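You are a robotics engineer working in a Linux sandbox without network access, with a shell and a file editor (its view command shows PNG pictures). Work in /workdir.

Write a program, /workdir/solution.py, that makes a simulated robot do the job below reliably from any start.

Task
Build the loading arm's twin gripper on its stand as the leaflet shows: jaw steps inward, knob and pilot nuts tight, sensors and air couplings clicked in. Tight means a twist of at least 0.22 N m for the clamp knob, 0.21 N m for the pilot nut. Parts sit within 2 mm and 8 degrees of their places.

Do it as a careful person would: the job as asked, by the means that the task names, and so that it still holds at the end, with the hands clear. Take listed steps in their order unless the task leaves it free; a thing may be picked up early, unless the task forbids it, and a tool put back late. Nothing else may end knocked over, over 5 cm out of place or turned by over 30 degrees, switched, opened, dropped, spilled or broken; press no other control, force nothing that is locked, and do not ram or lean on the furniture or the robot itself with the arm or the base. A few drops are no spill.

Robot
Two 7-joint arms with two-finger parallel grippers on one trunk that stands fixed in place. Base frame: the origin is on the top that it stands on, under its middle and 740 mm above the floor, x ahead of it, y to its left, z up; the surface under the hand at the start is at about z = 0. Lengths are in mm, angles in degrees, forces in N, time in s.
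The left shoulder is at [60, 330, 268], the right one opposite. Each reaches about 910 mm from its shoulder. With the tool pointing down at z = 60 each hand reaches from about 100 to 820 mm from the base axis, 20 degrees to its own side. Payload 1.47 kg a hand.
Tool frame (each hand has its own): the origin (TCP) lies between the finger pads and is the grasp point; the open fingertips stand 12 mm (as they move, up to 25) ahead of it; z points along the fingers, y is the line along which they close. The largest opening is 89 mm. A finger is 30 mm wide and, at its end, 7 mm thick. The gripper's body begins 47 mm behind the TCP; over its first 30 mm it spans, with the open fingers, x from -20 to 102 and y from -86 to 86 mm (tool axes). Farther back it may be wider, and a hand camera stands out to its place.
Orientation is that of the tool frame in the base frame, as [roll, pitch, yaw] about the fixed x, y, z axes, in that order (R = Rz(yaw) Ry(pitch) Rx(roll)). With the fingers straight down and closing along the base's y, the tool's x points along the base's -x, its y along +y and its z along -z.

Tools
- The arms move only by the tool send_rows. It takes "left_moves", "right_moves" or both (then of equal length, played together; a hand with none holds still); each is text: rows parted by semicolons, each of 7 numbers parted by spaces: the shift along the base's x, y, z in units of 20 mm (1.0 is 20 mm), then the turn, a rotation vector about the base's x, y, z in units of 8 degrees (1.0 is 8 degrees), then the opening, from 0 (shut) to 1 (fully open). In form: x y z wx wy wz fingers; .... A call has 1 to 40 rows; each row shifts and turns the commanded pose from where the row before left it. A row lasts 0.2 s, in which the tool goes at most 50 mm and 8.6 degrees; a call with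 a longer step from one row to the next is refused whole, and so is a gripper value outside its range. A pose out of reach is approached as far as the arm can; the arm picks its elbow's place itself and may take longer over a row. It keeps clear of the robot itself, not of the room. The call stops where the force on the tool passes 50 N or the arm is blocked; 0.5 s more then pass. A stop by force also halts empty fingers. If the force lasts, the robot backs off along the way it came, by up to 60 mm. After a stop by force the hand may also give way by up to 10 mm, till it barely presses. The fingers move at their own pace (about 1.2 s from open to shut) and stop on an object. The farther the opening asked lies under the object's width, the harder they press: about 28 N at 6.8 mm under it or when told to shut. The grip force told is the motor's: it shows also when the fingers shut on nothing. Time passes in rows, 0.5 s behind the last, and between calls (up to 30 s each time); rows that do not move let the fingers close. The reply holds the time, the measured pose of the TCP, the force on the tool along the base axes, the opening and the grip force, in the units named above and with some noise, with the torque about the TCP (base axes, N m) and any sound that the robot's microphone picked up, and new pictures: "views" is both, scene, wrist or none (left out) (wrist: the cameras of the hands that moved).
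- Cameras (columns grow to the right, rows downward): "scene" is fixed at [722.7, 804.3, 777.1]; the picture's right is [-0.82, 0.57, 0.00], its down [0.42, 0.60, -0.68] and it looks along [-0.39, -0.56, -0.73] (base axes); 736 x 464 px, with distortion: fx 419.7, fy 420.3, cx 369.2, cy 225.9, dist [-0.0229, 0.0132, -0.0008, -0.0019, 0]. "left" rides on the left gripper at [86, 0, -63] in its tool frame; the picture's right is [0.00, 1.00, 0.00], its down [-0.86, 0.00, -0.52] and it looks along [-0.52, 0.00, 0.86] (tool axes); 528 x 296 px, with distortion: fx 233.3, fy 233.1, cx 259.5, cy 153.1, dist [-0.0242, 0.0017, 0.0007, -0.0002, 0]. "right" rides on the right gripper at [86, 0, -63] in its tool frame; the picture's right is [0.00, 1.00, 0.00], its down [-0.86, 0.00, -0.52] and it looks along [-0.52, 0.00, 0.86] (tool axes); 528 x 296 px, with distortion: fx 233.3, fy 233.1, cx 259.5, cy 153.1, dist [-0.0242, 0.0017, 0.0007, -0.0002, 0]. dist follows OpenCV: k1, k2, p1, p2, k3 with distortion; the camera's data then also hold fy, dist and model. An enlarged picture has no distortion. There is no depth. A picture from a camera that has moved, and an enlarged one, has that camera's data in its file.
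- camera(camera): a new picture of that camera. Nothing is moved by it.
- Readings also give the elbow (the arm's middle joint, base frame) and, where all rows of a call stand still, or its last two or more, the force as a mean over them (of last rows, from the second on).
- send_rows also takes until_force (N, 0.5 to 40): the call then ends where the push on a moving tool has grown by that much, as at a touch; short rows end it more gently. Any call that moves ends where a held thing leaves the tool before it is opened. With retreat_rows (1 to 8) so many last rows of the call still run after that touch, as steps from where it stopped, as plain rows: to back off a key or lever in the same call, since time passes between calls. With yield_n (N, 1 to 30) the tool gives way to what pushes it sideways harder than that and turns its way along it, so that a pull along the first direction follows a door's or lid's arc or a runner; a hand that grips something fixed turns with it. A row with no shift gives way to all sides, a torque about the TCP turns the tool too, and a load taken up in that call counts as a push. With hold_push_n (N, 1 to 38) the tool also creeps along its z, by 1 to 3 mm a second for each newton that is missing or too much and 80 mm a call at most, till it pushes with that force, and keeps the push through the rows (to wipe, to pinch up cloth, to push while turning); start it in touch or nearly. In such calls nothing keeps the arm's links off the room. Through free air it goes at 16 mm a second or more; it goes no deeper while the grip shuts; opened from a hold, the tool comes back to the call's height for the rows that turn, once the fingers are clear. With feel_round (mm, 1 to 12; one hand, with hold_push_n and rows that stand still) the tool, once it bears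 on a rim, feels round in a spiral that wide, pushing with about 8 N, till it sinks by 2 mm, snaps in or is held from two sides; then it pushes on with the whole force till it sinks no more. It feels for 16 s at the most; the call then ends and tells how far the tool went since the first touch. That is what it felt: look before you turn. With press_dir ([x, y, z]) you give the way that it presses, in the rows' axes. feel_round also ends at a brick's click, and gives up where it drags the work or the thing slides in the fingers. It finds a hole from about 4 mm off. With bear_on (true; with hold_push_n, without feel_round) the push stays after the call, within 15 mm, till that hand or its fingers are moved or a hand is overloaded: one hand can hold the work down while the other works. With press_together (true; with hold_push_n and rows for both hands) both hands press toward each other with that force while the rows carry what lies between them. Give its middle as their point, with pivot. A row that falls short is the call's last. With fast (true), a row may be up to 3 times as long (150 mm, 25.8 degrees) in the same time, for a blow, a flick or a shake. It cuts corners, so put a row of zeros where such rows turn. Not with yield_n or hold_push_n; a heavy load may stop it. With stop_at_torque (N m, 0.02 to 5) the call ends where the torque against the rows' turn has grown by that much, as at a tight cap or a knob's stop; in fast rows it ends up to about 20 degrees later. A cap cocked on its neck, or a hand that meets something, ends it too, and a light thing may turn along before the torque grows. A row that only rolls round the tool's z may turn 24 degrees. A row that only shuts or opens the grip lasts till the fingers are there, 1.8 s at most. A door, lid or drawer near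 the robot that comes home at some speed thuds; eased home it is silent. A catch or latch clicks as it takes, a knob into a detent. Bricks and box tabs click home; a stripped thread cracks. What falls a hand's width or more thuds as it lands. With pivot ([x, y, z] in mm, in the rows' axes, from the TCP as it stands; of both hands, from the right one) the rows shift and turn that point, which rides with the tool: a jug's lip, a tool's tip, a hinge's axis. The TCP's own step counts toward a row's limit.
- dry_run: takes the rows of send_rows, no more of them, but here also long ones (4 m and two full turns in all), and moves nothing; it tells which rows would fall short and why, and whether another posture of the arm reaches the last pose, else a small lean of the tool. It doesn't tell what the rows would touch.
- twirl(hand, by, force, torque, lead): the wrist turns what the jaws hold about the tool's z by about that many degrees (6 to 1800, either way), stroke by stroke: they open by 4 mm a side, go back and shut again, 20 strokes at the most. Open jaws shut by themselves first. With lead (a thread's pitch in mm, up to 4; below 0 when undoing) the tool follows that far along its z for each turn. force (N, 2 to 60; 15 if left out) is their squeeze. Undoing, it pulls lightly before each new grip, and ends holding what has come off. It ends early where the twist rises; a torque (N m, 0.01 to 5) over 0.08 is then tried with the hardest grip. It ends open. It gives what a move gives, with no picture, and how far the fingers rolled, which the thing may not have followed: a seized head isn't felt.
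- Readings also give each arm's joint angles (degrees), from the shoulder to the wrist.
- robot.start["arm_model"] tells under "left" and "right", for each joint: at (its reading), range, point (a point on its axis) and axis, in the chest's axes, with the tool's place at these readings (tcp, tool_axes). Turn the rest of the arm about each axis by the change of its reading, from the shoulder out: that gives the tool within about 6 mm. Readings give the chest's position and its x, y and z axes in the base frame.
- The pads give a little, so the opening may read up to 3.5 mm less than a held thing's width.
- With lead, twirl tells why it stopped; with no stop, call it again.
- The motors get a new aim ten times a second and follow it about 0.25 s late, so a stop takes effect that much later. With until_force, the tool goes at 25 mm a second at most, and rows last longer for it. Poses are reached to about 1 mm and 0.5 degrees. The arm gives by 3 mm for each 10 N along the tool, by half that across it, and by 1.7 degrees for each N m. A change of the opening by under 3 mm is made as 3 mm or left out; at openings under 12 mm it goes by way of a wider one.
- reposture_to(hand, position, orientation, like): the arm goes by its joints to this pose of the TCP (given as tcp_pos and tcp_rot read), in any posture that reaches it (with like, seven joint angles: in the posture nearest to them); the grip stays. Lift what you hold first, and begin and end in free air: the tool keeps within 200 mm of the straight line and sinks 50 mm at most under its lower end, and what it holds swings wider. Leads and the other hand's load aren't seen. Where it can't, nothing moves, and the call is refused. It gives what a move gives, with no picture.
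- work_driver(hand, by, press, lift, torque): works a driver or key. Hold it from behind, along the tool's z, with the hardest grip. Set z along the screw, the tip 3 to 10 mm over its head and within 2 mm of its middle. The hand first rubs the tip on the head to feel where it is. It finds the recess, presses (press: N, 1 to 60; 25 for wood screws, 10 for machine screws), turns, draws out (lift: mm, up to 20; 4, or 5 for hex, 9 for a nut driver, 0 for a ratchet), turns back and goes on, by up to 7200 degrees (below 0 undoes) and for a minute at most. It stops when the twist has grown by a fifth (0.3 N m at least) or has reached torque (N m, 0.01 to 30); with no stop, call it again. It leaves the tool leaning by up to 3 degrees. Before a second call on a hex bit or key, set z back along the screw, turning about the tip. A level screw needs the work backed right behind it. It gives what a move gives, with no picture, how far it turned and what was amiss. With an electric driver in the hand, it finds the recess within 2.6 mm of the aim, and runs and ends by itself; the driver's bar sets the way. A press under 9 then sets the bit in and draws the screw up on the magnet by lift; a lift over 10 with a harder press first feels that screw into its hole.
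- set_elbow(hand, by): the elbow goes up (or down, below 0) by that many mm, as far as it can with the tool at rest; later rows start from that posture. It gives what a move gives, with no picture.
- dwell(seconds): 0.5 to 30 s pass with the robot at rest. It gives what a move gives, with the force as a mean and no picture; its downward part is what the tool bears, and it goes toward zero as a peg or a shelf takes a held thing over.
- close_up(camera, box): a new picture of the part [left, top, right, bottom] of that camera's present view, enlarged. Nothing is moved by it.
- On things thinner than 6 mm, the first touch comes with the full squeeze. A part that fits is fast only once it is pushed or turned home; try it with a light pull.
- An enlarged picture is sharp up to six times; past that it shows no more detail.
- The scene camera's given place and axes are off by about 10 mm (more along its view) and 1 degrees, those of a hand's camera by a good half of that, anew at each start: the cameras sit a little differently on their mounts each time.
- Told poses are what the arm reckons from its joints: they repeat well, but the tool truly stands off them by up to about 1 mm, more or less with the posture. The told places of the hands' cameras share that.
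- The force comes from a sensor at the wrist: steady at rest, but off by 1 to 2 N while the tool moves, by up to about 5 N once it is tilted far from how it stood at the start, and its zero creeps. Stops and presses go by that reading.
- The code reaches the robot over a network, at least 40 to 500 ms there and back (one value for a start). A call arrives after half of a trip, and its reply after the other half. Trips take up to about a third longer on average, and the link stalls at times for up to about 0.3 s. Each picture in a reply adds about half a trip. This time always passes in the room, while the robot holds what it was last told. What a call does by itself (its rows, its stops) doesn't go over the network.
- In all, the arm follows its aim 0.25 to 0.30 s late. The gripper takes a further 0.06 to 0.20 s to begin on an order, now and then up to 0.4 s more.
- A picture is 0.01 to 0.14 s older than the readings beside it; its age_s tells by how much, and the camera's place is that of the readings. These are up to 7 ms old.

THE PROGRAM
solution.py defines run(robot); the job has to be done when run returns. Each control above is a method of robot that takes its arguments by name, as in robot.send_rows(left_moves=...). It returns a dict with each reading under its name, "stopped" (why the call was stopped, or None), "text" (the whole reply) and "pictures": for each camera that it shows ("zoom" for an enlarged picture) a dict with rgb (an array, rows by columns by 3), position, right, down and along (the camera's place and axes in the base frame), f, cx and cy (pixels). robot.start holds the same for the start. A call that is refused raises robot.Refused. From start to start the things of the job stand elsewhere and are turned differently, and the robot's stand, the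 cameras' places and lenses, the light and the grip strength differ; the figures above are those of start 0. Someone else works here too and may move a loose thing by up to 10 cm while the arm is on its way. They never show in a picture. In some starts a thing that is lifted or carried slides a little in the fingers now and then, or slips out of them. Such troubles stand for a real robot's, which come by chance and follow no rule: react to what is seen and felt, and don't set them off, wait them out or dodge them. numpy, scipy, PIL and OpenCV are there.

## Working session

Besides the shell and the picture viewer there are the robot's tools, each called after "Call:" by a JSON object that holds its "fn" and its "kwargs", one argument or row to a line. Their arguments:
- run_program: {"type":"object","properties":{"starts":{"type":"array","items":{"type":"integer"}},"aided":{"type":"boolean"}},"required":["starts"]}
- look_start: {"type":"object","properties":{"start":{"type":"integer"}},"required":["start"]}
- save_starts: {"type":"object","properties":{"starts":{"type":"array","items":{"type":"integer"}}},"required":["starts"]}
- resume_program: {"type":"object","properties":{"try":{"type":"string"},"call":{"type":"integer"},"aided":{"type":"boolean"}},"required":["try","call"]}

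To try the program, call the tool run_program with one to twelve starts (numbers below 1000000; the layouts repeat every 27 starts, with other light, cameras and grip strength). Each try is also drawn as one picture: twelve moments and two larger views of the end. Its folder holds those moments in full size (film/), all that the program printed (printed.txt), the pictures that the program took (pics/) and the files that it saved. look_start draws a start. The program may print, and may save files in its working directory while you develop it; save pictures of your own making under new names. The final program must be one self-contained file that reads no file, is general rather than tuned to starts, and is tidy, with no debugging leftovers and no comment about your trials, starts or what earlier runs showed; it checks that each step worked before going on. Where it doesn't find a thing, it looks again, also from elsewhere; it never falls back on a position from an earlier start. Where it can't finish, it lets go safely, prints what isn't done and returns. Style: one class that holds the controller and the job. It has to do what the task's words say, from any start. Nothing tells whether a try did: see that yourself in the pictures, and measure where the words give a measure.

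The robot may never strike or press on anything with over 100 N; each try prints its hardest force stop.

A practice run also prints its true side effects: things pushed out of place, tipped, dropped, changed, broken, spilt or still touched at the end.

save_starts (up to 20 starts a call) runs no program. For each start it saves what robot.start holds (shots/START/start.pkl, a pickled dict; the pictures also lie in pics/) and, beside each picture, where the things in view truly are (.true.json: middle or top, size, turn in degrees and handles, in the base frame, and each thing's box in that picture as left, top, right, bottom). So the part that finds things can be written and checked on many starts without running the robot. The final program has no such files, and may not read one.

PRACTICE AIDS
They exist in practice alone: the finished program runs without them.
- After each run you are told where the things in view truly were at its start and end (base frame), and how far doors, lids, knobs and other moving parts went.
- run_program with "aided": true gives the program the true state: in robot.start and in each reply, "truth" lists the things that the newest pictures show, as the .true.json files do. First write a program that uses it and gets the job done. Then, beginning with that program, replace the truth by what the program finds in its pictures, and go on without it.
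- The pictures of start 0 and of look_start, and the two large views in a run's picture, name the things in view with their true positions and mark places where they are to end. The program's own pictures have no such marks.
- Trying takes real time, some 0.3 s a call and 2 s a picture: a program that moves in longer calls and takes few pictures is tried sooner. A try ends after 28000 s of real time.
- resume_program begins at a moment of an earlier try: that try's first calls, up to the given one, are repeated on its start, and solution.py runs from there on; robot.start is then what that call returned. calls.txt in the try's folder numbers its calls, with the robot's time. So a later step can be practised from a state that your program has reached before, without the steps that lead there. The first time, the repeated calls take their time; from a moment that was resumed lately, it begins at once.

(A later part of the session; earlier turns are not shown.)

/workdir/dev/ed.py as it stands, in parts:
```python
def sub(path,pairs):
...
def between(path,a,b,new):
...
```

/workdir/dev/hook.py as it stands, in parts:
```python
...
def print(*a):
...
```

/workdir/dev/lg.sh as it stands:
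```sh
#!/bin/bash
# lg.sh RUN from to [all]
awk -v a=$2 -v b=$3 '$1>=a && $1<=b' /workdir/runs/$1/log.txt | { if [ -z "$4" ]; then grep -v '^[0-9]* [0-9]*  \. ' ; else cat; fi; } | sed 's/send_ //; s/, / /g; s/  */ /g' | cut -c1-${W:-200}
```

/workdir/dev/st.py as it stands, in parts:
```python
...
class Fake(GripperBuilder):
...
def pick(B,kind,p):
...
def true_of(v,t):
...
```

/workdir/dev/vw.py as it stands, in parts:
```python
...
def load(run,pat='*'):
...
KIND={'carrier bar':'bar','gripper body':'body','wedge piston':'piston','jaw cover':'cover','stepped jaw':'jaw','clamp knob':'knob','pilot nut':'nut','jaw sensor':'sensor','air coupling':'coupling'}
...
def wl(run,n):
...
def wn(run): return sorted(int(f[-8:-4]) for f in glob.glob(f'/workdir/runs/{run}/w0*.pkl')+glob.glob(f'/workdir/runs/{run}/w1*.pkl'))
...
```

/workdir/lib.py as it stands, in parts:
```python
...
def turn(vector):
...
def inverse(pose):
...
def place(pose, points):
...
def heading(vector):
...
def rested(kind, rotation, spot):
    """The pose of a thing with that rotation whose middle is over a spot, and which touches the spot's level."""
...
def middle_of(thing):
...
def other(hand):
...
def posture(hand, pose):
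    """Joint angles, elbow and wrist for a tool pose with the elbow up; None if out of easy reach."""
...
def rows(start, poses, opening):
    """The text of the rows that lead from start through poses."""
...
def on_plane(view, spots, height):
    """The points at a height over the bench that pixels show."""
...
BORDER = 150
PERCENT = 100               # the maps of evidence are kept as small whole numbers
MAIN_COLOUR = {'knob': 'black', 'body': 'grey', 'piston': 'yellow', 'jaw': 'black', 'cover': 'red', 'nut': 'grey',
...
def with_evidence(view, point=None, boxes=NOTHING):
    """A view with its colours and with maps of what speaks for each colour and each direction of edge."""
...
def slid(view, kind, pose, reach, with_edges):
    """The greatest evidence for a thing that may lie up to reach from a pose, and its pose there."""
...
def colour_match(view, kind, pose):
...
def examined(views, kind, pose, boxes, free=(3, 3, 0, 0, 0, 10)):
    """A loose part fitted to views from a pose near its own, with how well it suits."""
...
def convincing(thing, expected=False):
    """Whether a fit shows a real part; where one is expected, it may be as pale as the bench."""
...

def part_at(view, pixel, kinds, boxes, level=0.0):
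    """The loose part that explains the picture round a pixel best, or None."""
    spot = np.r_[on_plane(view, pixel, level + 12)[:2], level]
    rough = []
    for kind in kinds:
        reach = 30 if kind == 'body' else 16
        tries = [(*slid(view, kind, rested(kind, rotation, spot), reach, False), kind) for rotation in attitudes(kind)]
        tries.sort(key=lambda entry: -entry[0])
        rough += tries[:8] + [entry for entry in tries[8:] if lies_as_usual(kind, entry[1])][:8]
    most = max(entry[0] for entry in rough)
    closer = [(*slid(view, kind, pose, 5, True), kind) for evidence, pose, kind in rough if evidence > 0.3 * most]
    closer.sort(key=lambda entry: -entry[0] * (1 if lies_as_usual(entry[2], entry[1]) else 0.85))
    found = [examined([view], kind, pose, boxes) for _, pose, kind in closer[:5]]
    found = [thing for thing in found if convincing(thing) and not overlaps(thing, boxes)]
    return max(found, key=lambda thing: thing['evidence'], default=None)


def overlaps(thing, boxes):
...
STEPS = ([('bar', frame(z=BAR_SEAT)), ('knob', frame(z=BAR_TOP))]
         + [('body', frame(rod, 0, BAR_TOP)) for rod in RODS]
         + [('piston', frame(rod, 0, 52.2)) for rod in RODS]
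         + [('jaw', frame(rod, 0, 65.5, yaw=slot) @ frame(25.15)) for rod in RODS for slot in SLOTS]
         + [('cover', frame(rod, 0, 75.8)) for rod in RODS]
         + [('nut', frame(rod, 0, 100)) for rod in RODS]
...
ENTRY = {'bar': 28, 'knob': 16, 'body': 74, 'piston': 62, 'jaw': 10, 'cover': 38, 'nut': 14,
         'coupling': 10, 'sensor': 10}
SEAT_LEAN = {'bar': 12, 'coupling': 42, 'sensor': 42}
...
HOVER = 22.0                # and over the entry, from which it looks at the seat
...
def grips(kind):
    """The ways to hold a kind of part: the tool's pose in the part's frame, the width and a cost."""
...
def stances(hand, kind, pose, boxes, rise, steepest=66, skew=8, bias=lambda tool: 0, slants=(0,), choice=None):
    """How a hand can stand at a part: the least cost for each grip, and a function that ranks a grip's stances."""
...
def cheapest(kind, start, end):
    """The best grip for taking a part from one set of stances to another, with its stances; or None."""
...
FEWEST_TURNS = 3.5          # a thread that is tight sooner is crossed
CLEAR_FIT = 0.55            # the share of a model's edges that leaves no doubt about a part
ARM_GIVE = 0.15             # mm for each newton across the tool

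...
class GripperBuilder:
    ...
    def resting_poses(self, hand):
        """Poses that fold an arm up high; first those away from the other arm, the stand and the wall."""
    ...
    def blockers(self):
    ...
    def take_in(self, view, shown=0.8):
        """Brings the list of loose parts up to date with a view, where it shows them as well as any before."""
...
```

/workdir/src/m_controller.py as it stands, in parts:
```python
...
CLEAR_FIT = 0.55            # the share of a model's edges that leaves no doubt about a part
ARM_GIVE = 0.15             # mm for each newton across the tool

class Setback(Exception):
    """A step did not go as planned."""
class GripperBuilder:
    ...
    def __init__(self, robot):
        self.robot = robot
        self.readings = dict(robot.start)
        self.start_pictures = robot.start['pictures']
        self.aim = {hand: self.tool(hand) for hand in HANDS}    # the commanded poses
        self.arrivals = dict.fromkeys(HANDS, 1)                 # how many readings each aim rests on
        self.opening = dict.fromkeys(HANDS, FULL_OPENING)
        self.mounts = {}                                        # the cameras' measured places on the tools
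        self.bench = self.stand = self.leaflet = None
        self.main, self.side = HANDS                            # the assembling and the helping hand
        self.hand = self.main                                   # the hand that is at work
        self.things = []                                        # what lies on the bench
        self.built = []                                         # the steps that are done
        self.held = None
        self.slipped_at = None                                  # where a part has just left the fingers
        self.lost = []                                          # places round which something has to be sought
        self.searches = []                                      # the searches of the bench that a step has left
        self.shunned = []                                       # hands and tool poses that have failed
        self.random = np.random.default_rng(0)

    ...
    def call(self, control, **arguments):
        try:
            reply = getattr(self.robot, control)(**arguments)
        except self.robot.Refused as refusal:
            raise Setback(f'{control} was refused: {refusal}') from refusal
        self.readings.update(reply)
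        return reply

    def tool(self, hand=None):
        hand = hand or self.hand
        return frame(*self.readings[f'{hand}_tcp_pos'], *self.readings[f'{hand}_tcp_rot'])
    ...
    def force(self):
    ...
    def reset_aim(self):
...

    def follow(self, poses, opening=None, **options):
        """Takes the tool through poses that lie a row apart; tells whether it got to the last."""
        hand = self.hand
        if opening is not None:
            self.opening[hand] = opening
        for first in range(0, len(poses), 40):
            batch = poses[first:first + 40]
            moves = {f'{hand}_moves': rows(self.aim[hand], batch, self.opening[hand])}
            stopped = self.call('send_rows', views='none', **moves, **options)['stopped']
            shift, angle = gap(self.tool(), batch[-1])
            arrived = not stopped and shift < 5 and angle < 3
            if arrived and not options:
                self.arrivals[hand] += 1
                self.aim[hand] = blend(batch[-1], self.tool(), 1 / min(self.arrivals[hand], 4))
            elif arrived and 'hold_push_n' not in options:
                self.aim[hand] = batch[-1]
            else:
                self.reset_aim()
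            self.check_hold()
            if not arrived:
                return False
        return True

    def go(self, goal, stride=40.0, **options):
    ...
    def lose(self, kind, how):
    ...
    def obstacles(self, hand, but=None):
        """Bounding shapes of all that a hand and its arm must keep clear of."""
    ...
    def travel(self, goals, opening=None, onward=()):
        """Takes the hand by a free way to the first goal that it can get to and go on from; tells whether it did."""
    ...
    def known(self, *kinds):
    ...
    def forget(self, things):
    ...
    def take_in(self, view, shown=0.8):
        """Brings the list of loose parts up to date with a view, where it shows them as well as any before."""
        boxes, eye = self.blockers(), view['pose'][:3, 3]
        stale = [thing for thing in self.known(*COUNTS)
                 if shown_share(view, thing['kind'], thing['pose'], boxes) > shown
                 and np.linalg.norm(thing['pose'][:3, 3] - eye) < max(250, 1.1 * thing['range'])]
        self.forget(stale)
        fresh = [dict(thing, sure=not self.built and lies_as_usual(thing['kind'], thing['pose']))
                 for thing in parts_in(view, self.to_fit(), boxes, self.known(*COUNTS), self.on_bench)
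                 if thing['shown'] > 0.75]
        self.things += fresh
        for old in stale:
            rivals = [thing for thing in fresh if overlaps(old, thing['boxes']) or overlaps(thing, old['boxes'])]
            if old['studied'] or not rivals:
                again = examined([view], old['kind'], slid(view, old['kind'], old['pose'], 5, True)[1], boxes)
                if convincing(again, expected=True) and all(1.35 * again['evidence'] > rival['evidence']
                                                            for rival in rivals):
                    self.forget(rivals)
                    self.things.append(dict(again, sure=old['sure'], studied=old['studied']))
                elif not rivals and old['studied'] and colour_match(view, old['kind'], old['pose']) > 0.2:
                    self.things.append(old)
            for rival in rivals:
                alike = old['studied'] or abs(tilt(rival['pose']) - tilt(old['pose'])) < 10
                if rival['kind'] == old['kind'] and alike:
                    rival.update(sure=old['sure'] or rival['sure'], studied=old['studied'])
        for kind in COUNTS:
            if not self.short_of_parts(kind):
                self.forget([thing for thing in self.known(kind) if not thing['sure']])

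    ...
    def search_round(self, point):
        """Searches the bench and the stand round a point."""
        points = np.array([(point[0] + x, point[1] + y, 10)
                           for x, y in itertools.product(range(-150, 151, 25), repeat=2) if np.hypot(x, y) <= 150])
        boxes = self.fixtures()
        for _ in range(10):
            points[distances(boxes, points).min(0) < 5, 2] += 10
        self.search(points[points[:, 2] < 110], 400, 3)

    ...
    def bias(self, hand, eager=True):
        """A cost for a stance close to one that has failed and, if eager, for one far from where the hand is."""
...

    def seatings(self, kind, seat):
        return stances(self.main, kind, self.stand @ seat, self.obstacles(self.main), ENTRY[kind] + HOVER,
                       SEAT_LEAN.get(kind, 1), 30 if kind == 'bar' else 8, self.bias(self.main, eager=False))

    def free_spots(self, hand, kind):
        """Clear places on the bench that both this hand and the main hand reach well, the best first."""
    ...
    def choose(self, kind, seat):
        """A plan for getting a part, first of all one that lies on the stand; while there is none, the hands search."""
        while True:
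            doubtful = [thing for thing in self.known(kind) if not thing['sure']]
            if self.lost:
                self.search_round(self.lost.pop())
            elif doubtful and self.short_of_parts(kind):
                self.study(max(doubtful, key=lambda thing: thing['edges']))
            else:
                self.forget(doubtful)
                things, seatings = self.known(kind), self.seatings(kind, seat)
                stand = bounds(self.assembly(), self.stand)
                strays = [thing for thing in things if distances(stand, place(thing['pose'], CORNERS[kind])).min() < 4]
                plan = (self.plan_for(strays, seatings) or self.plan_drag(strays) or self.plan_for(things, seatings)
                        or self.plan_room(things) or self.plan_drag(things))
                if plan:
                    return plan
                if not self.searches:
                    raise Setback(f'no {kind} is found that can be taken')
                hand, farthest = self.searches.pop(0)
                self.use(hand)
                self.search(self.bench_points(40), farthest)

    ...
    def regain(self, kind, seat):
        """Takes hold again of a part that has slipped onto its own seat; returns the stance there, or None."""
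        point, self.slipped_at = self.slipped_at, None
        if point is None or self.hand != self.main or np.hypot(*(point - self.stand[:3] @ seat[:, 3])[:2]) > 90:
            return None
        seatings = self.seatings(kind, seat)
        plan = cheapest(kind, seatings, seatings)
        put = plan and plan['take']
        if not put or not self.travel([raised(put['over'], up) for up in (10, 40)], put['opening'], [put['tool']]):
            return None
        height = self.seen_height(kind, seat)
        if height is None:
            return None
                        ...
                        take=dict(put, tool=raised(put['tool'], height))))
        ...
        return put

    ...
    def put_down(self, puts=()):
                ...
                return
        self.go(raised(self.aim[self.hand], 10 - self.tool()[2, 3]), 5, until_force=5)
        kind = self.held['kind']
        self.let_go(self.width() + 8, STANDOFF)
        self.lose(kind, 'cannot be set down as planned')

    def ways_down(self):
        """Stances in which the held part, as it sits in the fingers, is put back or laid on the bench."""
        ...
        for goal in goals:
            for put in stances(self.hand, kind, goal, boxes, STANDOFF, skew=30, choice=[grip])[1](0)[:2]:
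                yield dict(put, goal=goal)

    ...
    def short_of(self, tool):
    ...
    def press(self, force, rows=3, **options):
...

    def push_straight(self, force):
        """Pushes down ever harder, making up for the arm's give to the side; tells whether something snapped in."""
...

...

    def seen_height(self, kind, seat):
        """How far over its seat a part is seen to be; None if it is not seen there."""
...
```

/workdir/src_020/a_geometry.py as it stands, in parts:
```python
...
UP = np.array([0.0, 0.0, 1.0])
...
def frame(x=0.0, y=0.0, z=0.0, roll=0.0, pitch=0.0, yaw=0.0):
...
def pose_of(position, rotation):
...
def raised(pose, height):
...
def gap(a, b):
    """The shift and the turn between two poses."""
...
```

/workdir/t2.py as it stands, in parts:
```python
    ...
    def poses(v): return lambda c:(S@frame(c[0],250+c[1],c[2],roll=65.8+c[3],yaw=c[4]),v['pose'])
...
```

```bash
cd /workdir; cat > dev/t41.py <<'E'
from vw import *
import sys
for run in sorted(glob.glob('/workdir/runs/%s*'%sys.argv[1])):
    run=run.split('/')[-1];seen={}
    for n in wn(run)[-45:]:
        d=pickle.load(open(f'/workdir/runs/{run}/w{n:04d}.pkl','rb'))
        for x in d['truth']:
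            k=KIND.get(x['name'])
            if k in('coupling','sensor','nut'):
                p=place(inverse(d['stand']),np.array(x['centre'],float))
                if abs(p[1])<25 and abs(p[0])<160 and p[2]<120: seen[k,int(np.sign(p[0]))]=(n,p.round(0).astype(int).tolist(),x.get('tilt'))
    print(run,{k:v for k,v in sorted(seen.items())})
E
./py dev/t41.py 020; W=400 dev/lg.sh 020_start71 492 492 all
```

```text
020_start54 {('coupling', 1): (682, [146, -14, 49], 1), ('nut', -1): (671, [-85, 0, 111], 0), ('nut', 1): (548, [85, 0, 111], 0), ('sensor', -1): (682, [-146, 16, 52], 0)}
020_start57 {('nut', -1): (701, [-85, 0, 111], 0), ('sensor', -1): (701, [-146, 15, 52], 0)}
020_start58 {('nut', 1): (521, [84, 1, 111], 0), ('sensor', 1): (521, [145, 16, 83], 1)}
020_start59 {('nut', 1): (709, [85, 0, 111], 0), ('sensor', -1): (709, [-145, 15, 52], 0)}
020_start61 {('nut', -1): (821, [-85, 0, 111], 0), ('sensor', 1): (821, [144, 14, 84], 0)}
020_start65 {('nut', -1): (626, [-85, 0, 111], 0), ('sensor', -1): (626, [-146, 16, 52], 0)}
020_start66 {('nut', 1): (600, [85, 0, 111], 0), ('sensor', -1): (600, [-147, 15, 52], 0)}
020_start68 {('nut', -1): (1012, [-84, 0, 111], 0), ('sensor', -1): (1012, [-145, 15, 52], 0)}
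020_start69 {('nut', 1): (1083, [86, 0, 111], 0), ('sensor', 1): (1083, [146, 15, 83], 0)}
020_start70 {('nut', -1): (567, [-85, 0, 111], 0), ('sensor', -1): (567, [-146, 16, 52], 0)}
020_start71 {('coupling', 1): (559, [146, -15, 52], 1), ('nut', -1): (570, [-85, 0, 111], 0), ('sensor', 1): (570, [146, 14, 83], 0)}
020_start72 {('coupling', -1): (1021, [-144, -14, 49], 2), ('nut', 1): (1029, [86, 1, 111], 0), ('sensor', 1): (1029, [146, 15, 83], 1)}
492 1559 . 4 [239.8 162. 67. ] F [-0.6 -0.1 1.4] w 12.7 J3 -1 J7 -41 E1 ['stopped in row 3 (left hand): the force on the tool passed its limit at 52 N (the readings are from after the stop); the commanded pose is now the measured one']
```

```bash
cd /workdir; W=190 dev/lg.sh 020_start59 486 496 all; echo; W=190 dev/lg.sh 020_start61 610 617 all; echo; W=190 dev/lg.sh 020_start68 409 417 all; echo; W=190 dev/lg.sh 020_start68 908 916 all; echo; W=190 dev/lg.sh 020_start54 204 216 all;  echo; W=190 dev/lg.sh 020_start68 298 312 all; echo;  W=190 dev/lg.sh 020_start61 236 250 all
```

```text
486 1412 . 12 [503.6 173.3 290. ] F [0.3 0.1 1.1] w 88.7 J3 -16 J7 0 E27 
487 1415 . 12 [ 254.4 -141.2 93.4] F [0.3 0.5 0.9] w 88.7 J3 2 J7 -6 E3 
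488 1415 INSPECT nut[370 210 11] y134 t0 e0.00 c0.00 <T 3 t0> -> nut[367 209 11] y134 t0 e0.58 c0.80 <T 1 t0>
488 1415 GRASP left nut direct cost 25 lean 0 open 37 w27 [ 256.4 -138.4 31.3]
489 1418 . 5 [ 257. -137.9 85.2] F [0.2 0.0 0.7] w 36.7 J3 2 J7 -7 E3 
490 1421 . 11 {'until_force': 7} [ 256.6 -138.4 31.4] F [0.1 0.1 1.0] w 36.7 J3 2 J7 -6 E4 
491 1422 . 1 [ 256.6 -138.4 31.3] F [0.2 0.3 0.8] w 0.0 J3 2 J7 -6 E4 
492 1424 . 1 [ 256.6 -138.3 31.3] F [0.2 0.3 1.3] w 36.7 J3 2 J7 -6 E4 
493 1426 . 6 {'until_force': 15} [ 257. -138.3 85.5] F [0.4 0.4 0.8] w 36.7 J3 3 J7 -6 E4 
493 1426 PRINT Setback: the fingers do not get round the nut as planned.
494 1428 . 1 [ 257. -138.4 85.4] F [0.5 0.4 1.0] w 44.8 J3 3 J7 -6 E4 
495 1430 . 7 [ 256.4 -138.5 165.5] F [0.1 0.4 0.8] w 44.8 J3 4 J7 -7 E3 
495 1430 STEP 15 nut real 2855 cpu 355

610 1598 . 15 [ 616.1 -545.6 93.1] F [-0.2 0.7 -0.2] w 88.8 J3 0 J7 -6 E1 
611 1598 INSPECT nut[372 -21 11] y44 t0 e0.61 c0.47 <T 1 t0> -> nut[371 -21 11] y44 t0 e0.60 c0.69 <T 1 t0>
611 1598 GRASP right nut direct cost 11 lean 0 open 37 w27 [ 615.5 -545.9 31.3]
612 1601 . 5 [ 615.8 -545.5 85.7] F [-0.3 0.3 -0.1] w 36.3 J3 0 J7 -6 E0 
613 1604 . 11 {'until_force': 7} [ 615.7 -545.9 31.8] F [0.0 0.5 -0.1] w 36.3 J3 0 J7 -6 E0 
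614 1606 . 1 [ 615.6 -545.8 31.9] F [-0.2 0.6 -0.2] w 0.0 J3 0 J7 -6 E0 
615 1608 . 1 [ 615.6 -545.9 31.8] F [-0.3 0.7 -0.4] w 37.0 J3 0 J7 -6 E0 
616 1611 . 6 {'until_force': 15} [ 615.4 -545.9 85.1] F [0.1 0.7 -0.1] w 37.0 J3 0 J7 -6 E0 
616 1611 PRINT Setback: the fingers do not get round the nut as planned.
617 1612 . 1 [ 615.4 -545.9 85. ] F [-0.1 0.5 -0.4] w 44.9 J3 0 J7 -6 E0 

409 1076 . 17 [ 341.5 -194.9 149.1] F [0.5 -0.4 0.5] w 88.7 J3 22 J7 31 E53 
410 1080 . 16 [ 356.1 -157.4 102.8] F [0.2 -0.3 0.5] w 88.7 J3 46 J7 117 E65 
411 1081 . set_e 1 {'by': 250} [ 355.9 -157.4 102.6] F [0.3 -0.2 0.4] w 88.7 J3 32 J7 122 E38 ['right OOR: row 1']
412 1081 INSPECT jaw[-86 69 15] y-56 t0 e0.65 c0.92 <T 1 t0> -> jaw[-87 70 15] y-56 t0 e0.75 c0.96 <T 1 t0>
412 1081 GRASP right jaw direct cost 49 lean 0 open 22 w12 [ 355.3 -156.8 40.4]
413 1084 . 5 [ 355.4 -157. 94.2] F [0.0 -0.2 0.5] w 21.7 J3 32 J7 123 E35 
414 1088 . 11 {'until_force': 7} [ 354.7 -156.6 48.2] F [0.5 0.2 1.8] w 21.7 J3 34 J7 129 E9 ['stopped in row 11 (right hand): force']
415 1089 . 1 [ 354.6 -156.7 48.2] F [0.2 0.0 1.3] w 21.7 J3 34 J7 128 E9 
416 1091 . 5 {'until_force': 15} [ 355.6 -156.9 93.9] F [0.0 -0.4 0.4] w 21.7 J3 32 J7 122 E36 
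416 1091 PRINT Setback: the fingers do not get round the jaw as planned.
417 1093 . 1 [ 355.5 -157.1 93.6] F [0.1 -0.2 0.5] w 29.4 J3 32 J7 123 E35 

908 2540 . 10 [ 542.9 -286.1 99.1] F [1.4 0.4 0.4] w 88.7 J3 -15 J7 -8 E25 
909 2543 . 9 [ 648.3 -570.2 89.6] F [0.2 0.2 0.4] w 88.7 J3 -22 J7 -13 E46 
910 2543 INSPECT sensor[403 -21 8] y-153 t93 e0.73 c0.83 <T 551 t0> -> sensor[401 -20 8] y-156 t93 e0.63 c0.83 <T 550 t0>
910 2543 GRASP right sensor move cost 119 lean 3 open 23 w13 [ 648.3 -569.7 28. ]
911 2545 . 5 [ 648.4 -569.2 81.9] F [0.1 0.0 0.4] w 22.9 J3 -23 J7 -10 E47 
912 2548 . 11 {'until_force': 7} [ 648. -569.3 27.9] F [0.0 0.2 0.4] w 22.9 J3 -21 J7 -11 E48 
913 2550 . 1 [ 648.3 -569. 27.9] F [0.0 0.0 0.5] w 0.0 J3 -21 J7 -11 E50 
914 2551 . 1 [ 648.3 -568.9 27.9] F [-0.1 -0.3 0.3] w 22.9 J3 -21 J7 -11 E50 
915 2554 . 6 {'until_force': 15} [ 648.5 -569.7 81.7] F [0.4 0.2 0.6] w 22.9 J3 -22 J7 -10 E45 
915 2554 PRINT Setback: the fingers do not get round the sensor as planned.
916 2556 . 1 [ 648.8 -569.5 82.2] F [0.1 0.0 0.3] w 30.7 J3 -22 J7 -10 E46 

204 646 . set_e 1 {'by': 250} [ 309.1 -177.6 103.5] F [0.2 0.2 0.2] w 89.0 J3 6 J7 -62 E11 ['left OOR: row 1']
205 646 INSPECT jaw[298 224 14] y6 t0 e0.74 c0.81 <T 1 t0> -> jaw[298 223 14] y8 t0 e0.71 c0.95 <T 1 t0>
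205 646 GRASP left jaw direct cost 23 lean 0 open 22 w12 [ 309.2 -176.1 40.9]
206 648 . 5 [ 309.6 -175.4 95.1] F [0.4 0.3 0.2] w 21.8 J3 6 J7 -60 E11 
207 652 . 11 {'until_force': 7} [ 309.8 -176.6 40.2] F [0.3 0.4 0.2] w 21.8 J3 5 J7 -59 E13 
208 653 . 1 [ 309.8 -176.6 40.5] F [0.3 0.2 0.5] w 12.2 J3 5 J7 -59 E13 
209 656 . 9 [ 309.2 -177.1 108.9] F [0.5 0.2 -0.2] w 12.2 J3 7 J7 -59 E12 
211 663 . 30 [450.8 234.3 139.2] F [0.4 0.2 -0.2] w 12.2 J3 -15 J7 -30 E7 
212 663 HELD SLID [1.45 1.6 ] [-0. 0. -1.4] [ 0. -1.6 -0. ] 0.55
212 663 STAND [ 0.46 -0.09 0.74] 0.02
212 663 PRINT Setback: the jaw has slid in the fingers.
213 666 . 3 [450.6 234.2 165.6] F [0.3 0.3 -0.1] w 12.2 J3 -19 J7 -28 E14 
215 674 . 30 [ 309.3 -175.5 106.8] F [0.4 0.0 -0.3] w 12.2 J3 5 J7 -62 E10 
216 677 . 11 {'until_force': 9} [ 309.7 -175.3 53.1] F [0.5 0.0 -0.4] w 12.2 J3 5 J7 -62 E12 

298 834 . 5 [ 344.1 -143.7 99.8] F [0.2 -0.2 -0.2] w 15.2 J3 5 J7 -51 E6 
299 837 . 11 {'until_force': 7} [ 344. -143.5 46. ] F [0.4 -0.1 0.2] w 15.2 J3 6 J7 -50 E1 
300 839 . 1 [ 343.9 -143.6 45.9] F [0.5 -0.2 0.4] w 5.6 J3 6 J7 -50 E1 
301 842 . 9 [ 343.2 -144.2 113.6] F [0.3 0.0 0.3] w 5.6 J3 5 J7 -51 E7 
303 847 . 18 [ 330.4 -181.7 142.4] F [0.4 -0.3 -0.2] w 5.6 J3 -5 J7 -104 E11 
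304 847 HELD SLID [3.74 8.7 ] [ 0. -0. 3.7] [0. 8.7 0. ] 0.46
304 847 STAND [ 1.19 -0.77 0.09] 0.09
304 847 PRINT Setback: the jaw has slid in the fingers.
305 850 . 3 [ 330.2 -181.9 165.4] F [0.3 0.0 -0.2] w 5.6 J3 -4 J7 -104 E12 
307 855 . 18 [ 344. -140.2 117. ] F [0.2 -0.4 -0.4] w 5.6 J3 10 J7 -41 E8 
308 858 . 11 {'until_force': 9} [ 344.5 -139.8 63.3] F [0.6 -0.3 0.5] w 0.0 J3 10 J7 -39 E1 ['stopped in row 11 (right hand): the held thing left the tool; the commanded pose is now the meas
308 858 LOSE ('jaw' 'slipped out of the fingers') [-107. 75. 64.]
308 858 PRINT Setback: the jaw slipped out of the fingers.
309 859 . 1 [ 344.6 -139.8 63.2] F [0.3 0.0 0.5] w 8.1 J3 10 J7 -39 E1 
310 862 . 8 [ 344.5 -139.8 165.4] F [0.4 -0.4 0.0] w 8.1 J3 9 J7 -44 E14 
310 862 STEP 6 jaw real 1650 cpu 234
312 865 . 7 [ 330.2 -184.9 147.8] F [0.4 -0.4 0.3] w 22.0 J3 7 J7 -20 E18 

236 712 . 14 [ 46.4 -102.8 113.6] F [0.2 0.0 -0.1] w 88.8 J3 0 J7 48 E0 
237 712 INSPECT piston[-345 -109 22] y44 t0 e0.76 c0.66 <T 1 t0> -> piston[-345 -110 22] y44 t0 e0.66 c0.77 <T 1 t0>
237 712 GRASP right piston direct cost 24 lean 0 open 26 w16 [ 45.9 -102.5 52. ]
238 715 . 5 [ 46.1 -101.5 105.9] F [-0.4 0.1 0.2] w 26.1 J3 0 J7 48 E1 
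239 718 . 11 {'until_force': 7} [ 46.3 -101.3 52.2] F [0.1 -0.3 -0.3] w 26.1 J3 1 J7 48 E2 
240 720 . 1 [ 46.3 -101.5 52.1] F [-0.2 -0.2 0.1] w 15.2 J3 1 J7 48 E2 
241 723 . 9 [ 46.1 -102.4 120.1] F [-0.2 0.0 -1.1] w 14.9 J3 0 J7 48 E0 
243 728 . 18 [ 307.6 -208.2 188.9] F [-0.4 0.2 -0.9] w 14.9 J3 -30 J7 15 E118 
244 729 . set_e 1 {'by': 250} [ 307.5 -208. 188.7] F [-0.3 -0.1 -1.2] w 14.9 J3 -18 J7 6 E64 ['right OOR: row 1']
245 729 HELD SLID [8.18 1.31] [ 0. -0.1 8.2] [0. 1.3 0. ] 0.71
245 729 STAND [0.48 0.04 0.7 ] 0.08
245 729 PRINT Setback: the piston has slid in the fingers.
246 732 . 2 [ 308.4 -207.7 199.2] F [-0.5 -0.4 -0.7] w 14.9 J3 -17 J7 6 E65 
248 736 . 18 [ 46.7 -101.8 128.8] F [-0.3 -0.1 -0.3] w 0.0 J3 16 J7 37 E57 ['stopped in row 17 (right hand): the held thing left the tool; the commanded pose is now the measured one']
248 736 LOSE ('piston' 'slipped out of the fingers') [-345. -109. 129.]
248 736 PRINT Setback: the piston slipped out of the fingers.
249 738 . 1 [ 46.7 -101.8 128.7] F [-0.4 -0.1 -0.1] w 7.9 J3 16 J7 36 E57 
250 740 . 4 [ 46.5 -102. 165. ] F [-0.4 -0.1 0.1] w 7.9 J3 15 J7 36 E63 
250 740 STEP 4 piston real 1402 cpu 157
```

```bash
cd /workdir; cat dev/ed.py; cat > /tmp/e1.py <<'E'
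from ed import *
sub(P,[
("""        self.slipped_at = None                                  # where""","""        self.clicked = False                                    # whether the plug at hand is heard to be home
        self.slipped_at = None                                  # where"""),
("""        self.readings.update(reply)
        return reply
""","""        self.readings.update(reply)
        for sound in re.findall(r'\\b(?:snap|pop)\\b', reply['text']):
            self.clicked = sound == 'snap'
        return reply
"""),
("""    def follow(self, poses, opening=None, **options):
        \"\"\"Takes the tool through poses that lie a row apart; tells whether it got to the last.\"\"\"
""","""    def send(self, poses, **options):
        \"\"\"Commands poses that lie a row apart; tells whether the call ran to its end.\"\"\"
        moves = {f'{self.hand}_moves': rows(self.aim[self.hand], poses, self.opening[self.hand])}
        stopped = self.call('send_rows', views='none', **moves, **options)['stopped']
        self.aim[self.hand] = self.tool() if stopped else poses[-1]
        return not stopped

    def follow(self, poses, opening=None, **options):
        \"\"\"Takes the tool through poses that lie a row apart; tells whether it got to the last.\"\"\"
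"""),
("""            moves = {f'{hand}_moves': rows(self.aim[hand], batch, self.opening[hand])}
            stopped = self.call('send_rows', views='none', **moves, **options)['stopped']
            shift, angle = gap(self.tool(), batch[-1])
            arrived = not stopped and shift < 5 and angle < 3
""","""            arrived = self.send(batch, **options) and np.less(gap(self.tool(), batch[-1]), (5, 3)).all()
"""),
("""            elif arrived and 'hold_push_n' not in options:
                self.aim[hand] = batch[-1]
            else:
                self.reset_aim()
""","""            elif not arrived or 'hold_push_n' in options:
                self.reset_aim()
"""),
("""            if old['studied'] or not rivals:
                again = examined([view], old['kind'], slid(view, old['kind'], old['pose'], 5, True)[1], boxes)
                if convincing(again, expected=True) and all(1.35 * again['evidence'] > rival['evidence']
                                                            for rival in rivals):
                    self.forget(rivals)
                    self.things.append(dict(again, sure=old['sure'], studied=old['studied']))
                elif not rivals and old['studied'] and colour_match(view, old['kind'], old['pose']) > 0.2:
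                    self.things.append(old)
""","""            again = examined([view], old['kind'], slid(view, old['kind'], old['pose'], 5, True)[1], boxes)
            weight = again['evidence'] * (1.35 if old['studied'] else 0.87)
            if convincing(again, expected=True) and all(weight > rival['evidence'] for rival in rivals):
                self.forget(rivals)
                self.things.append(dict(again, sure=old['sure'], studied=old['studied']))
            elif not rivals and old['studied'] and colour_match(view, old['kind'], old['pose']) > 0.2:
                self.things.append(old)
"""),
("""    def seatings(self, kind, seat):
        return stances(self.main, kind, self.stand @ seat, self.obstacles(self.main), ENTRY[kind] + HOVER,
                       SEAT_LEAN.get(kind, 1), 30 if kind == 'bar' else 8, self.bias(self.main, eager=False))
""","""    def seatings(self, kind, seat, steepest):
        return stances(self.main, kind, self.stand @ seat, self.obstacles(self.main), ENTRY[kind] + HOVER,
                       steepest, 30 if kind == 'bar' else 8, self.bias(self.main, eager=False))
"""),
("things, seatings = self.known(kind), self.seatings(kind, seat)","things, seatings = self.known(kind), self.seatings(kind, seat, SEAT_LEAN.get(kind, 1))"),
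("""        for _ in range(10):
            plan = self.choose(kind, seat)
""","""        self.clicked = False
        for _ in range(10):
            plan = self.choose(kind, seat)
"""),
("""        \"\"\"Takes hold again of a part that has slipped onto its own seat; returns the stance there, or None.\"\"\"""",
"""        \"\"\"Takes hold from straight above of a part that was left on its seat; returns the stance there, or None.\"\"\""""),
("        seatings = self.seatings(kind, seat)\n","        seatings = self.seatings(kind, seat, 1)\n"),
("""failing all, where it is.\"\"\"""","""failing all, as it hangs.\"\"\""""),
("""        self.go(raised(self.aim[self.hand], 10 - self.tool()[2, 3]), 5, until_force=5)
        kind = self.held['kind']
""","""        kind = self.held['kind']
        self.travel([pose_of(spot + 130 * UP, (frame(yaw=yaw) @ self.tool())[:3, :3])
                     for spot in self.free_spots(self.hand, kind) for yaw in (0, 60, -60, 120, -120, 180)])
        self.go(raised(self.aim[self.hand], 10 - self.tool()[2, 3]), 5, until_force=5)
"""),
("STANDOFF, skew=30, choice=[grip])","STANDOFF, 75, 30, choice=[grip])"),
])
between(P,"    def push_straight(","    def seen_height(",'''    def push_straight(self, rest):
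        """Pushes down ever harder till a plug snaps in, making up for the arm's give to the side, and eases off."""
        start, drift = self.tool(), np.zeros(3)
        for _ in range(10):
            if self.clicked or not self.send([frame(*-drift[:2], -3.5) @ self.aim[self.hand]] * 4):
                break
            load = self.force() - rest
            if load[2] > PLUG_PUSH:
                break
            drift = drift / 2 + self.tool()[:3, 3] - start[:3, 3] - ARM_GIVE * load
        self.send([pose_of(self.tool()[:3, 3], self.aim[self.hand][:3, :3])] * 2)

    def click_home(self, kind, tool):
        """Pushes the held plug till it snaps in; one that slides in the pads instead is left to be taken anew."""
        rest = self.force()
        self.go(raised(tool, -2), 1.5, until_force=8)
        for _ in range(2):
            if self.short_of(tool) > 7.3:
                self.press(12, feel_round=3)
        if self.short_of(tool) > 7.3:
            raise Setback(f'the {kind} does not find its socket')
        self.push_straight(rest)
        if not self.clicked:
            self.lose(kind, 'has not clicked in')

''')
sub(P,[("ARM_GIVE = 0.15 ","PLUG_PUSH = 31              # N, more than the pads hold by friction: upright fingers then bear on the plug's collar\nARM_GIVE = 0.15 ")])
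E
./py /tmp/e1.py; head -30 src/a_geometry.py; grep -n "def push_straight" -B3 -A3 src/m_controller.py; grep -n "def seen_height" src/m_controller.py
```

```text
def sub(path,pairs):
    path='/workdir/'+path;s=open(path).read()
    for a,b in pairs:
        assert s.count(a)==1,(s.count(a),a)
        s=s.replace(a,b)
    open(path,'w').write(s)
def between(path,a,b,new):
    path='/workdir/'+path;s=open(path).read();i=s.index(a);j=s.index(b,i) if b else len(s)
    open(path,'w').write(s[:i]+new+s[j:])
P='src/m_controller.py'
"""Builds the twin gripper on its stand, in the order of the leaflet.

Things are found by matching solid models against the hand cameras' pictures. Every move is
checked against a model of the bench, and every step is checked by feel and by sight.
Lengths are in mm and angles in degrees; a pose is a 4 x 4 matrix.
"""
import functools
import itertools

import cv2
import numpy as np
from scipy.spatial.transform import Rotation

# ---------------------------------------------------------------- poses

UP = np.array([0.0, 0.0, 1.0])


def turn(vector):
    return cv2.Rodrigues(np.radians(np.asarray(vector, float)))[0]


def turn_vector(rotation):
    return np.degrees(Rotation.from_matrix(rotation).as_rotvec())


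def frame(x=0.0, y=0.0, z=0.0, roll=0.0, pitch=0.0, yaw=0.0):
    (cr, cp, cy), (sr, sp, sy) = (f(np.radians([roll, pitch, yaw])) for f in (np.cos, np.sin))
    return np.array([[cy * cp, cy * sp * sr - sy * cr, cy * sp * cr + sy * sr, x],
                     [sy * cp, sy * sp * sr + cy * cr, sy * sp * cr - cy * sr, y],
821-            self.lose(kind, 'has come off its thread')
822-        return reply
823-
824:    def push_straight(self, rest):
825-        """Pushes down ever harder till a plug snaps in, making up for the arm's give to the side, and eases off."""
826-        start, drift = self.tool(), np.zeros(3)
827-        for _ in range(10):
849:    def seen_height(self, kind, seat):
```

```bash
cd /workdir; grep -h "feel_round" runs/020_*/log.txt | grep -o "'stopped[^]]*" | sed 's/row [0-9]*//' | sort | uniq -c; cat > /tmp/e2.py <<'E'
from ed import *
sub('src/a_geometry.py',[("import itertools\n","import itertools\nimport re\n")])
sub(P,[("""re.findall(r'\\b(?:snap|pop)\\b', reply['text'])""","""re.findall(r'\\b(?:snap|pop)\\b', reply['text'].partition('heard:')[2])""")])
sub('src/e_detect.py',[("""    found = [examined([view], kind, pose, boxes) for _, pose, kind in closer[:5]]
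    found = [thing for thing in found if convincing(thing) and not overlaps(thing, boxes)]
    return max(found, key=lambda thing: thing['evidence'], default=None)
""","""    found = plausible(view, closer[:5], boxes)
    if found and found[0]['kind'] == 'jaw' and found[0]['edges'] < CLEAR_FIT:
        # Seen end on, a jaw has nearly the outline of one that is turned round.
        rotations = [(frame(yaw=flip + turned) @ thing['pose'])[:3, :3] for thing in found[:2]
                     for flip in (0, 180) for turned in (0, -6, 6, -12, 12)]
        spot = np.r_[middle_of(found[0])[:2], level]
        tries = [(*slid(view, 'jaw', rested('jaw', rotation, spot), 14, True), 'jaw') for rotation in rotations]
        found += plausible(view, sorted(tries, key=lambda entry: -entry[0])[:3], boxes)
    return max(found, key=lambda thing: thing['evidence'], default=None)
"""),
("def part_at(",'''def plausible(view, tries, boxes):
    """The real parts that some tried poses lead to, the best first."""
    found = [examined([view], kind, pose, boxes) for _, pose, kind in tries]
    return sorted((thing for thing in found if convincing(thing) and not overlaps(thing, boxes)),
                  key=lambda thing: -thing['evidence'])


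def part_at('''),
("PERCENT = 100 ","CLEAR_FIT = 0.55            # the share of a model's edges that leaves no doubt about a part\nPERCENT = 100 ")])
sub(P,[("CLEAR_FIT = 0.55            # the share of a model's edges that leaves no doubt about a part\n","")])
E
./py /tmp/e2.py; ./py build.py; cat > dev/t42.py <<'E'
from st import *
import lib
for n,P in ((294,(247,143,14)),(310,(251,129,14)),(328,(247,141,14)),(367,(247,141,14)),(377,(247,141,14)),(380,(249,134,14)),(434,(241,151,14)),(399,(251,129,14)),(527,(247,139,14))):
    P=np.array(P,float);B=Fake('020_start72',n);t=pick(B,'jaw',P);v=wl('020_start72',n);B.look=lambda *a,**k:v
    t0=time.time();B.forget([t]);B.take_in(with_evidence(v,middle_of(t),B.blockers()),.6);r=pick(B,'jaw',P)
    print(n,'%.1fs'%(time.time()-t0),place(inverse(B.stand),middle_of(r)).round(),'y%d e%.2f'%(heading((inverse(B.stand)@r['pose'])[:,0]),r['edges']),'T %.0f'%true_of(v,r)[0])
E
./py dev/t42.py; grep -n "def rested" -A10 src/b_models.py; grep -n "level" src/e_detect.py
```

```text
      4 'stopped in  (left hand): it sank and bears again, or is held from two sides; the commanded pose is now the measured one'
      4 'stopped in  (right hand): it sank and bears again, or is held from two sides; the commanded pose is now the measured one'
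294 2.7s [247. 142.  14.] y-71 e0.70 T 2
310 1.0s [247. 141.  14.] y-71 e0.80 T 1
328 1.7s [246. 142.  14.] y-71 e0.73 T 2
367 2.4s [255. 138.  14.] y-161 e0.43 T 8
377 2.2s [246. 142.  14.] y-71 e0.75 T 2
380 1.7s [246. 142.  14.] y-71 e0.72 T 2
434 1.5s [241. 151.  14.] y-63 e0.67 T 2
399 1.6s [245. 143.  14.] y-66 e0.69 T 1
527 1.5s [241. 151.  14.] y-63 e0.68 T 2
97:def rested(kind, rotation, spot):
98-    """The pose of a thing with that rotation whose middle is over a spot, and which touches the spot's level."""
99-    middle = rotation @ MIDDLES[kind]
100-    return pose_of([spot[0] - middle[0], spot[1] - middle[1], spot[2] - (CORNERS[kind] @ rotation[2]).min()], rotation)
101-
102-
103-def period(kind, roll, pitch):
104-    """The turn on the bench after which a part that lies that way looks the same."""
105-    return 360 if kind in ('bar', 'jaw') or (roll + pitch) % 180 else 120 if kind == 'body' else 1
106-
107-
81:    level = inverse(to_camera)[2, 3]
82:    solids = sorted((s for s in solids if s['colour']), key=lambda s: -abs(level - (s['low'][2] + s['high'][2]) / 2))
180:def part_at(view, pixel, kinds, boxes, level=0.0):
182:    spot = np.r_[on_plane(view, pixel, level + 12)[:2], level]
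197:        spot = np.r_[middle_of(found[0])[:2], level]
```

```bash
cd /workdir; cat > /tmp/e3.py <<'E'
from ed import *
between('src/e_detect.py',"        # Seen end on,","    return max(found",'''        # Seen end on, a jaw has much the same outline whichever way it points.
        spot = middle_of(found[0]) * [1, 1, 0]
        tries = [(*slid(view, 'jaw', rested('jaw', turn(yaw * UP), spot), 14, True), 'jaw') for yaw in range(0, 360, 6)]
        found += plausible(view, sorted(tries, key=lambda entry: -entry[0])[:3], boxes)
''')
sub('src/e_detect.py',[("def part_at(view, pixel, kinds, boxes, level=0.0):","def part_at(view, pixel, kinds, boxes):"),
("    spot = np.r_[on_plane(view, pixel, level + 12)[:2], level]\n","    spot = on_plane(view, pixel, 12) * [1, 1, 0]\n")])
E
./py /tmp/e3.py; ./py build.py; ./py dev/t42.py; grep -n "part_at(" src/*.py dev/*.py | head
```

```text
294 2.9s [247. 142.  14.] y-71 e0.70 T 2
310 1.0s [247. 141.  14.] y-71 e0.80 T 1
328 1.8s [246. 142.  14.] y-71 e0.72 T 2
367 2.4s [246. 142.  14.] y-70 e0.72 T 2
377 2.4s [246. 142.  14.] y-71 e0.74 T 2
380 1.9s [246. 142.  14.] y-71 e0.72 T 2
434 1.6s [241. 151.  14.] y-63 e0.67 T 2
399 1.8s [245. 143.  14.] y-66 e0.69 T 1
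527 1.6s [241. 151.  14.] y-63 e0.68 T 2
src/e_detect.py:180:def part_at(view, pixel, kinds, boxes):
src/e_detect.py:245:        thing = part_at(view, (x, y), kinds, others) if kinds else None
```

```bash
cd /workdir; cat dev/t37.py; cat > dev/t43.py <<'E'
from st import *
import lib
# vertical stances at the plug seats, for the layouts in some runs
for run in sorted(glob.glob('/workdir/runs/020_*')+glob.glob('/workdir/runs/019_*')):
    run=run.split('/')[-1];n=wn(run)[-1];B=Fake(run,n);B.built=list(STEPS);B.things=[];B.shunned=[]
    B.hand=B.main;o=other(B.main);rest=B.resting_poses(o)[0];B.tool=lambda h=None:rest
    B.readings={o+'_elbow':posture(o,rest)[1]};out=[]
    for i in range(16,20):
        B.built=[s for j,s in enumerate(STEPS) if j<i];kind,seat=STEPS[i];S=B.seatings(kind,seat,1);p=cheapest(kind,S,S)
        out.append('None' if not p else 'c%d o%d g%s'%(p['cost'],p['take']['opening'],grips(kind)[p['grip']]['pose'][:3,3].round(0)))
    print(run,out,flush=True)
E
./py dev/t43.py 2>&1 | tail -30
```

```text
# replay of surveys
from st import *
import lib,sys
a,b=map(int,sys.argv[2].split('/'))
runs=[r for p in sys.argv[1].split(',') for r in sorted(glob.glob('runs/%s_*'%p))][a::b]
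for run in runs:
    name=run[5:];w=next((l.split() for l in open(run+'/log.txt') if ' SEARCH ' in l),None)
    if not w or not glob.glob(run+'/state*.pk'): continue
    ns=[x for x in wn(name) if int(w[6])<x<=int(w[0])];B=Fake(name,ns[0]);old=B.__dict__['things'];f=sorted(int(f.split('state')[-1][:-3]) for f in glob.glob(f'{run}/state*.pk'))[0];old=state(name,f)['things']
    B.things=[];B.kind='bar';B.built=[];t0=time.time();views=[wl(name,n) for n in ns];B.take_in_big_things(views);boxes=B.blockers()
    for v in views: B.take_in(with_evidence(v,boxes=boxes))
    def far(t,L): return all(x['kind']!=t['kind'] or np.linalg.norm(middle_of(x)-middle_of(t))>8 or abs(tilt(x['pose'])-tilt(t['pose']))>20 for x in L)
    d=lambda t:'%s%s t%d e%.2f c%.2f%s'%(t['kind'],place(inverse(B.stand),middle_of(t))[:2].round().astype(int),tilt(t['pose']),t['edges'],t.get('colour',0),'' if t['sure'] else '?')
    print(name,'%.0fs'%(time.time()-t0),{k:(sum(t['sure'] for t in B.known(k)),len(B.known(k))) for k in COUNTS if len(B.known(k))!=COUNTS[k] or not all(t['sure'] for t in B.known(k))},'NEW',[d(t) for t in B.things if far(t,old)],'GONE',[d(t) for t in old if far(t,B.things)],flush=True)
019_start0 ['c0 o23 g[ 0.  0. 44.]', 'c2 o23 g[ 0.  0. 44.]', 'c6 o23 g[ 0.  0. 51.]', 'c6 o23 g[ 0.  0. 51.]']
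019_start10 ['c0 o23 g[ 0.  0. 44.]', 'c2 o23 g[ 0.  0. 44.]', 'c6 o23 g[ 0.  0. 51.]', 'c6 o23 g[ 0.  0. 51.]']
019_start11 ['c0 o23 g[ 0.  0. 44.]', 'c2 o23 g[ 0.  0. 44.]', 'c6 o23 g[ 0.  0. 51.]', 'c6 o23 g[ 0.  0. 51.]']
019_start13 ['c0 o23 g[ 0.  0. 44.]', 'c2 o23 g[ 0.  0. 44.]', 'c6 o23 g[ 0.  0. 51.]', 'c6 o23 g[ 0.  0. 51.]']
019_start14 ['c1 o23 g[ 0.  0. 44.]', 'c0 o23 g[ 0.  0. 44.]', 'c6 o23 g[ 0.  0. 51.]', 'c6 o23 g[ 0.  0. 51.]']
019_start2 ['c0 o23 g[ 0.  0. 44.]', 'c1 o23 g[ 0.  0. 44.]', 'c6 o23 g[ 0.  0. 51.]', 'c6 o23 g[ 0.  0. 51.]']
019_start3 ['c1 o23 g[ 0.  0. 44.]', 'c0 o23 g[ 0.  0. 44.]', 'c6 o23 g[ 0.  0. 51.]', 'c6 o23 g[ 0.  0. 51.]']
019_start4 ['c0 o23 g[ 0.  0. 44.]', 'c2 o23 g[ 0.  0. 44.]', 'c6 o23 g[ 0.  0. 51.]', 'c6 o23 g[ 0.  0. 51.]']
019_start6 ['c0 o23 g[ 0.  0. 44.]', 'c1 o23 g[ 0.  0. 44.]', 'c6 o23 g[ 0.  0. 51.]', 'c6 o23 g[ 0.  0. 51.]']
019_start7 ['c1 o23 g[ 0.  0. 44.]', 'c0 o23 g[ 0.  0. 44.]', 'c6 o23 g[ 0.  0. 51.]', 'c6 o23 g[ 0.  0. 51.]']
019_start8 ['c0 o23 g[ 0.  0. 44.]', 'c2 o23 g[ 0.  0. 44.]', 'c6 o23 g[ 0.  0. 51.]', 'c6 o23 g[ 0.  0. 51.]']
020_start54 ['c0 o23 g[ 0.  0. 44.]', 'c2 o23 g[ 0.  0. 44.]', 'c6 o23 g[ 0.  0. 51.]', 'c6 o23 g[ 0.  0. 51.]']
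020_start57 ['c1 o23 g[ 0.  0. 44.]', 'c0 o23 g[ 0.  0. 44.]', 'c6 o23 g[ 0.  0. 51.]', 'c6 o23 g[ 0.  0. 51.]']
020_start58 ['c0 o23 g[ 0.  0. 44.]', 'c2 o23 g[ 0.  0. 44.]', 'c6 o23 g[ 0.  0. 51.]', 'c6 o23 g[ 0.  0. 51.]']
020_start59 ['c0 o23 g[ 0.  0. 44.]', 'c1 o23 g[ 0.  0. 44.]', 'c6 o23 g[ 0.  0. 51.]', 'c6 o23 g[ 0.  0. 51.]']
020_start61 ['c1 o23 g[ 0.  0. 44.]', 'c0 o23 g[ 0.  0. 44.]', 'c6 o23 g[ 0.  0. 51.]', 'c6 o23 g[ 0.  0. 51.]']
020_start65 ['c0 o23 g[ 0.  0. 44.]', 'c2 o23 g[ 0.  0. 44.]', 'c6 o23 g[ 0.  0. 51.]', 'c6 o23 g[ 0.  0. 51.]']
020_start66 ['c0 o23 g[ 0.  0. 44.]', 'c1 o23 g[ 0.  0. 44.]', 'c6 o23 g[ 0.  0. 51.]', 'c6 o23 g[ 0.  0. 51.]']
020_start68 ['c1 o23 g[ 0.  0. 44.]', 'c0 o23 g[ 0.  0. 44.]', 'c6 o23 g[ 0.  0. 51.]', 'c6 o23 g[ 0.  0. 51.]']
020_start69 ['c1 o23 g[ 0.  0. 44.]', 'c0 o23 g[ 0.  0. 44.]', 'c6 o23 g[ 0.  0. 51.]', 'c6 o23 g[ 0.  0. 51.]']
020_start70 ['c0 o23 g[ 0.  0. 44.]', 'c1 o23 g[ 0.  0. 44.]', 'c6 o23 g[ 0.  0. 51.]', 'c6 o23 g[ 0.  0. 51.]']
020_start71 ['c0 o23 g[ 0.  0. 44.]', 'c1 o23 g[ 0.  0. 44.]', 'c6 o23 g[ 0.  0. 51.]', 'c6 o23 g[ 0.  0. 51.]']
020_start72 ['c0 o23 g[ 0.  0. 44.]', 'c1 o23 g[ 0.  0. 44.]', 'c6 o23 g[ 0.  0. 51.]', 'c6 o23 g[ 0.  0. 51.]']
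```

```bash
cd /workdir; (OUT=/workdir/v/b0.png ./py dev/t36.py 020 jaw,nut,knob,piston,cover,body,coupling,sensor 0/2 > /tmp/i0.txt 2>&1 &) ; OUT=/workdir/v/b1.png timeout 560 ./py dev/t36.py 020 jaw,nut,knob,piston,cover,body,coupling,sensor 1/2 > /tmp/i1.txt 2>&1; cat /tmp/i0.txt /tmp/i1.txt | wc -l;  cat /tmp/i0.txt /tmp/i1.txt | grep -E "NONE|T ([4-9]|[1-9][0-9]) |Error"
```

```text
360
17 57 209 body  -> t0 e0.53 c0.51 moved 2 T 4 t0 3s
163 72 294 jaw WASNONE -> t0 e0.70 c0.99 moved 1 T 2 t0 3s
164 72 328 jaw WASNONE -> t0 e0.72 c0.99 moved 2 T 2 t0 2s
168 72 418 jaw WASNONE -> NONE T 22 t0 1s
169 72 451 jaw WASNONE -> NONE T 12 t0 1s
170 72 486 jaw WASNONE -> NONE T 12 t0 1s
171 72 527 jaw  -> NONE T 12 t0 2s
87 66 154 body  -> t0 e0.59 c0.64 moved 1 T 4 t0 1s
132 69 1006 sensor WASNONE -> NONE T 47 t93 0s
159 72 171 body  -> t0 e0.59 c0.73 moved 3 T 4 t0 1s
163 72 310 jaw WASNONE -> NONE T 13 t0 1s
167 72 399 jaw  -> NONE T 14 t0 2s
168 72 434 jaw WASNONE -> t0 e0.67 c0.99 moved 0 T 2 t0 2s
169 72 467 jaw WASNONE -> t0 e0.71 c0.99 moved 0 T 2 t0 2s
170 72 508 jaw WASNONE -> t0 e0.70 c0.96 moved 0 T 2 t0 2s
177 72 908 sensor  -> t93 e0.70 c0.70 moved 0 T 99 t93 0s
```

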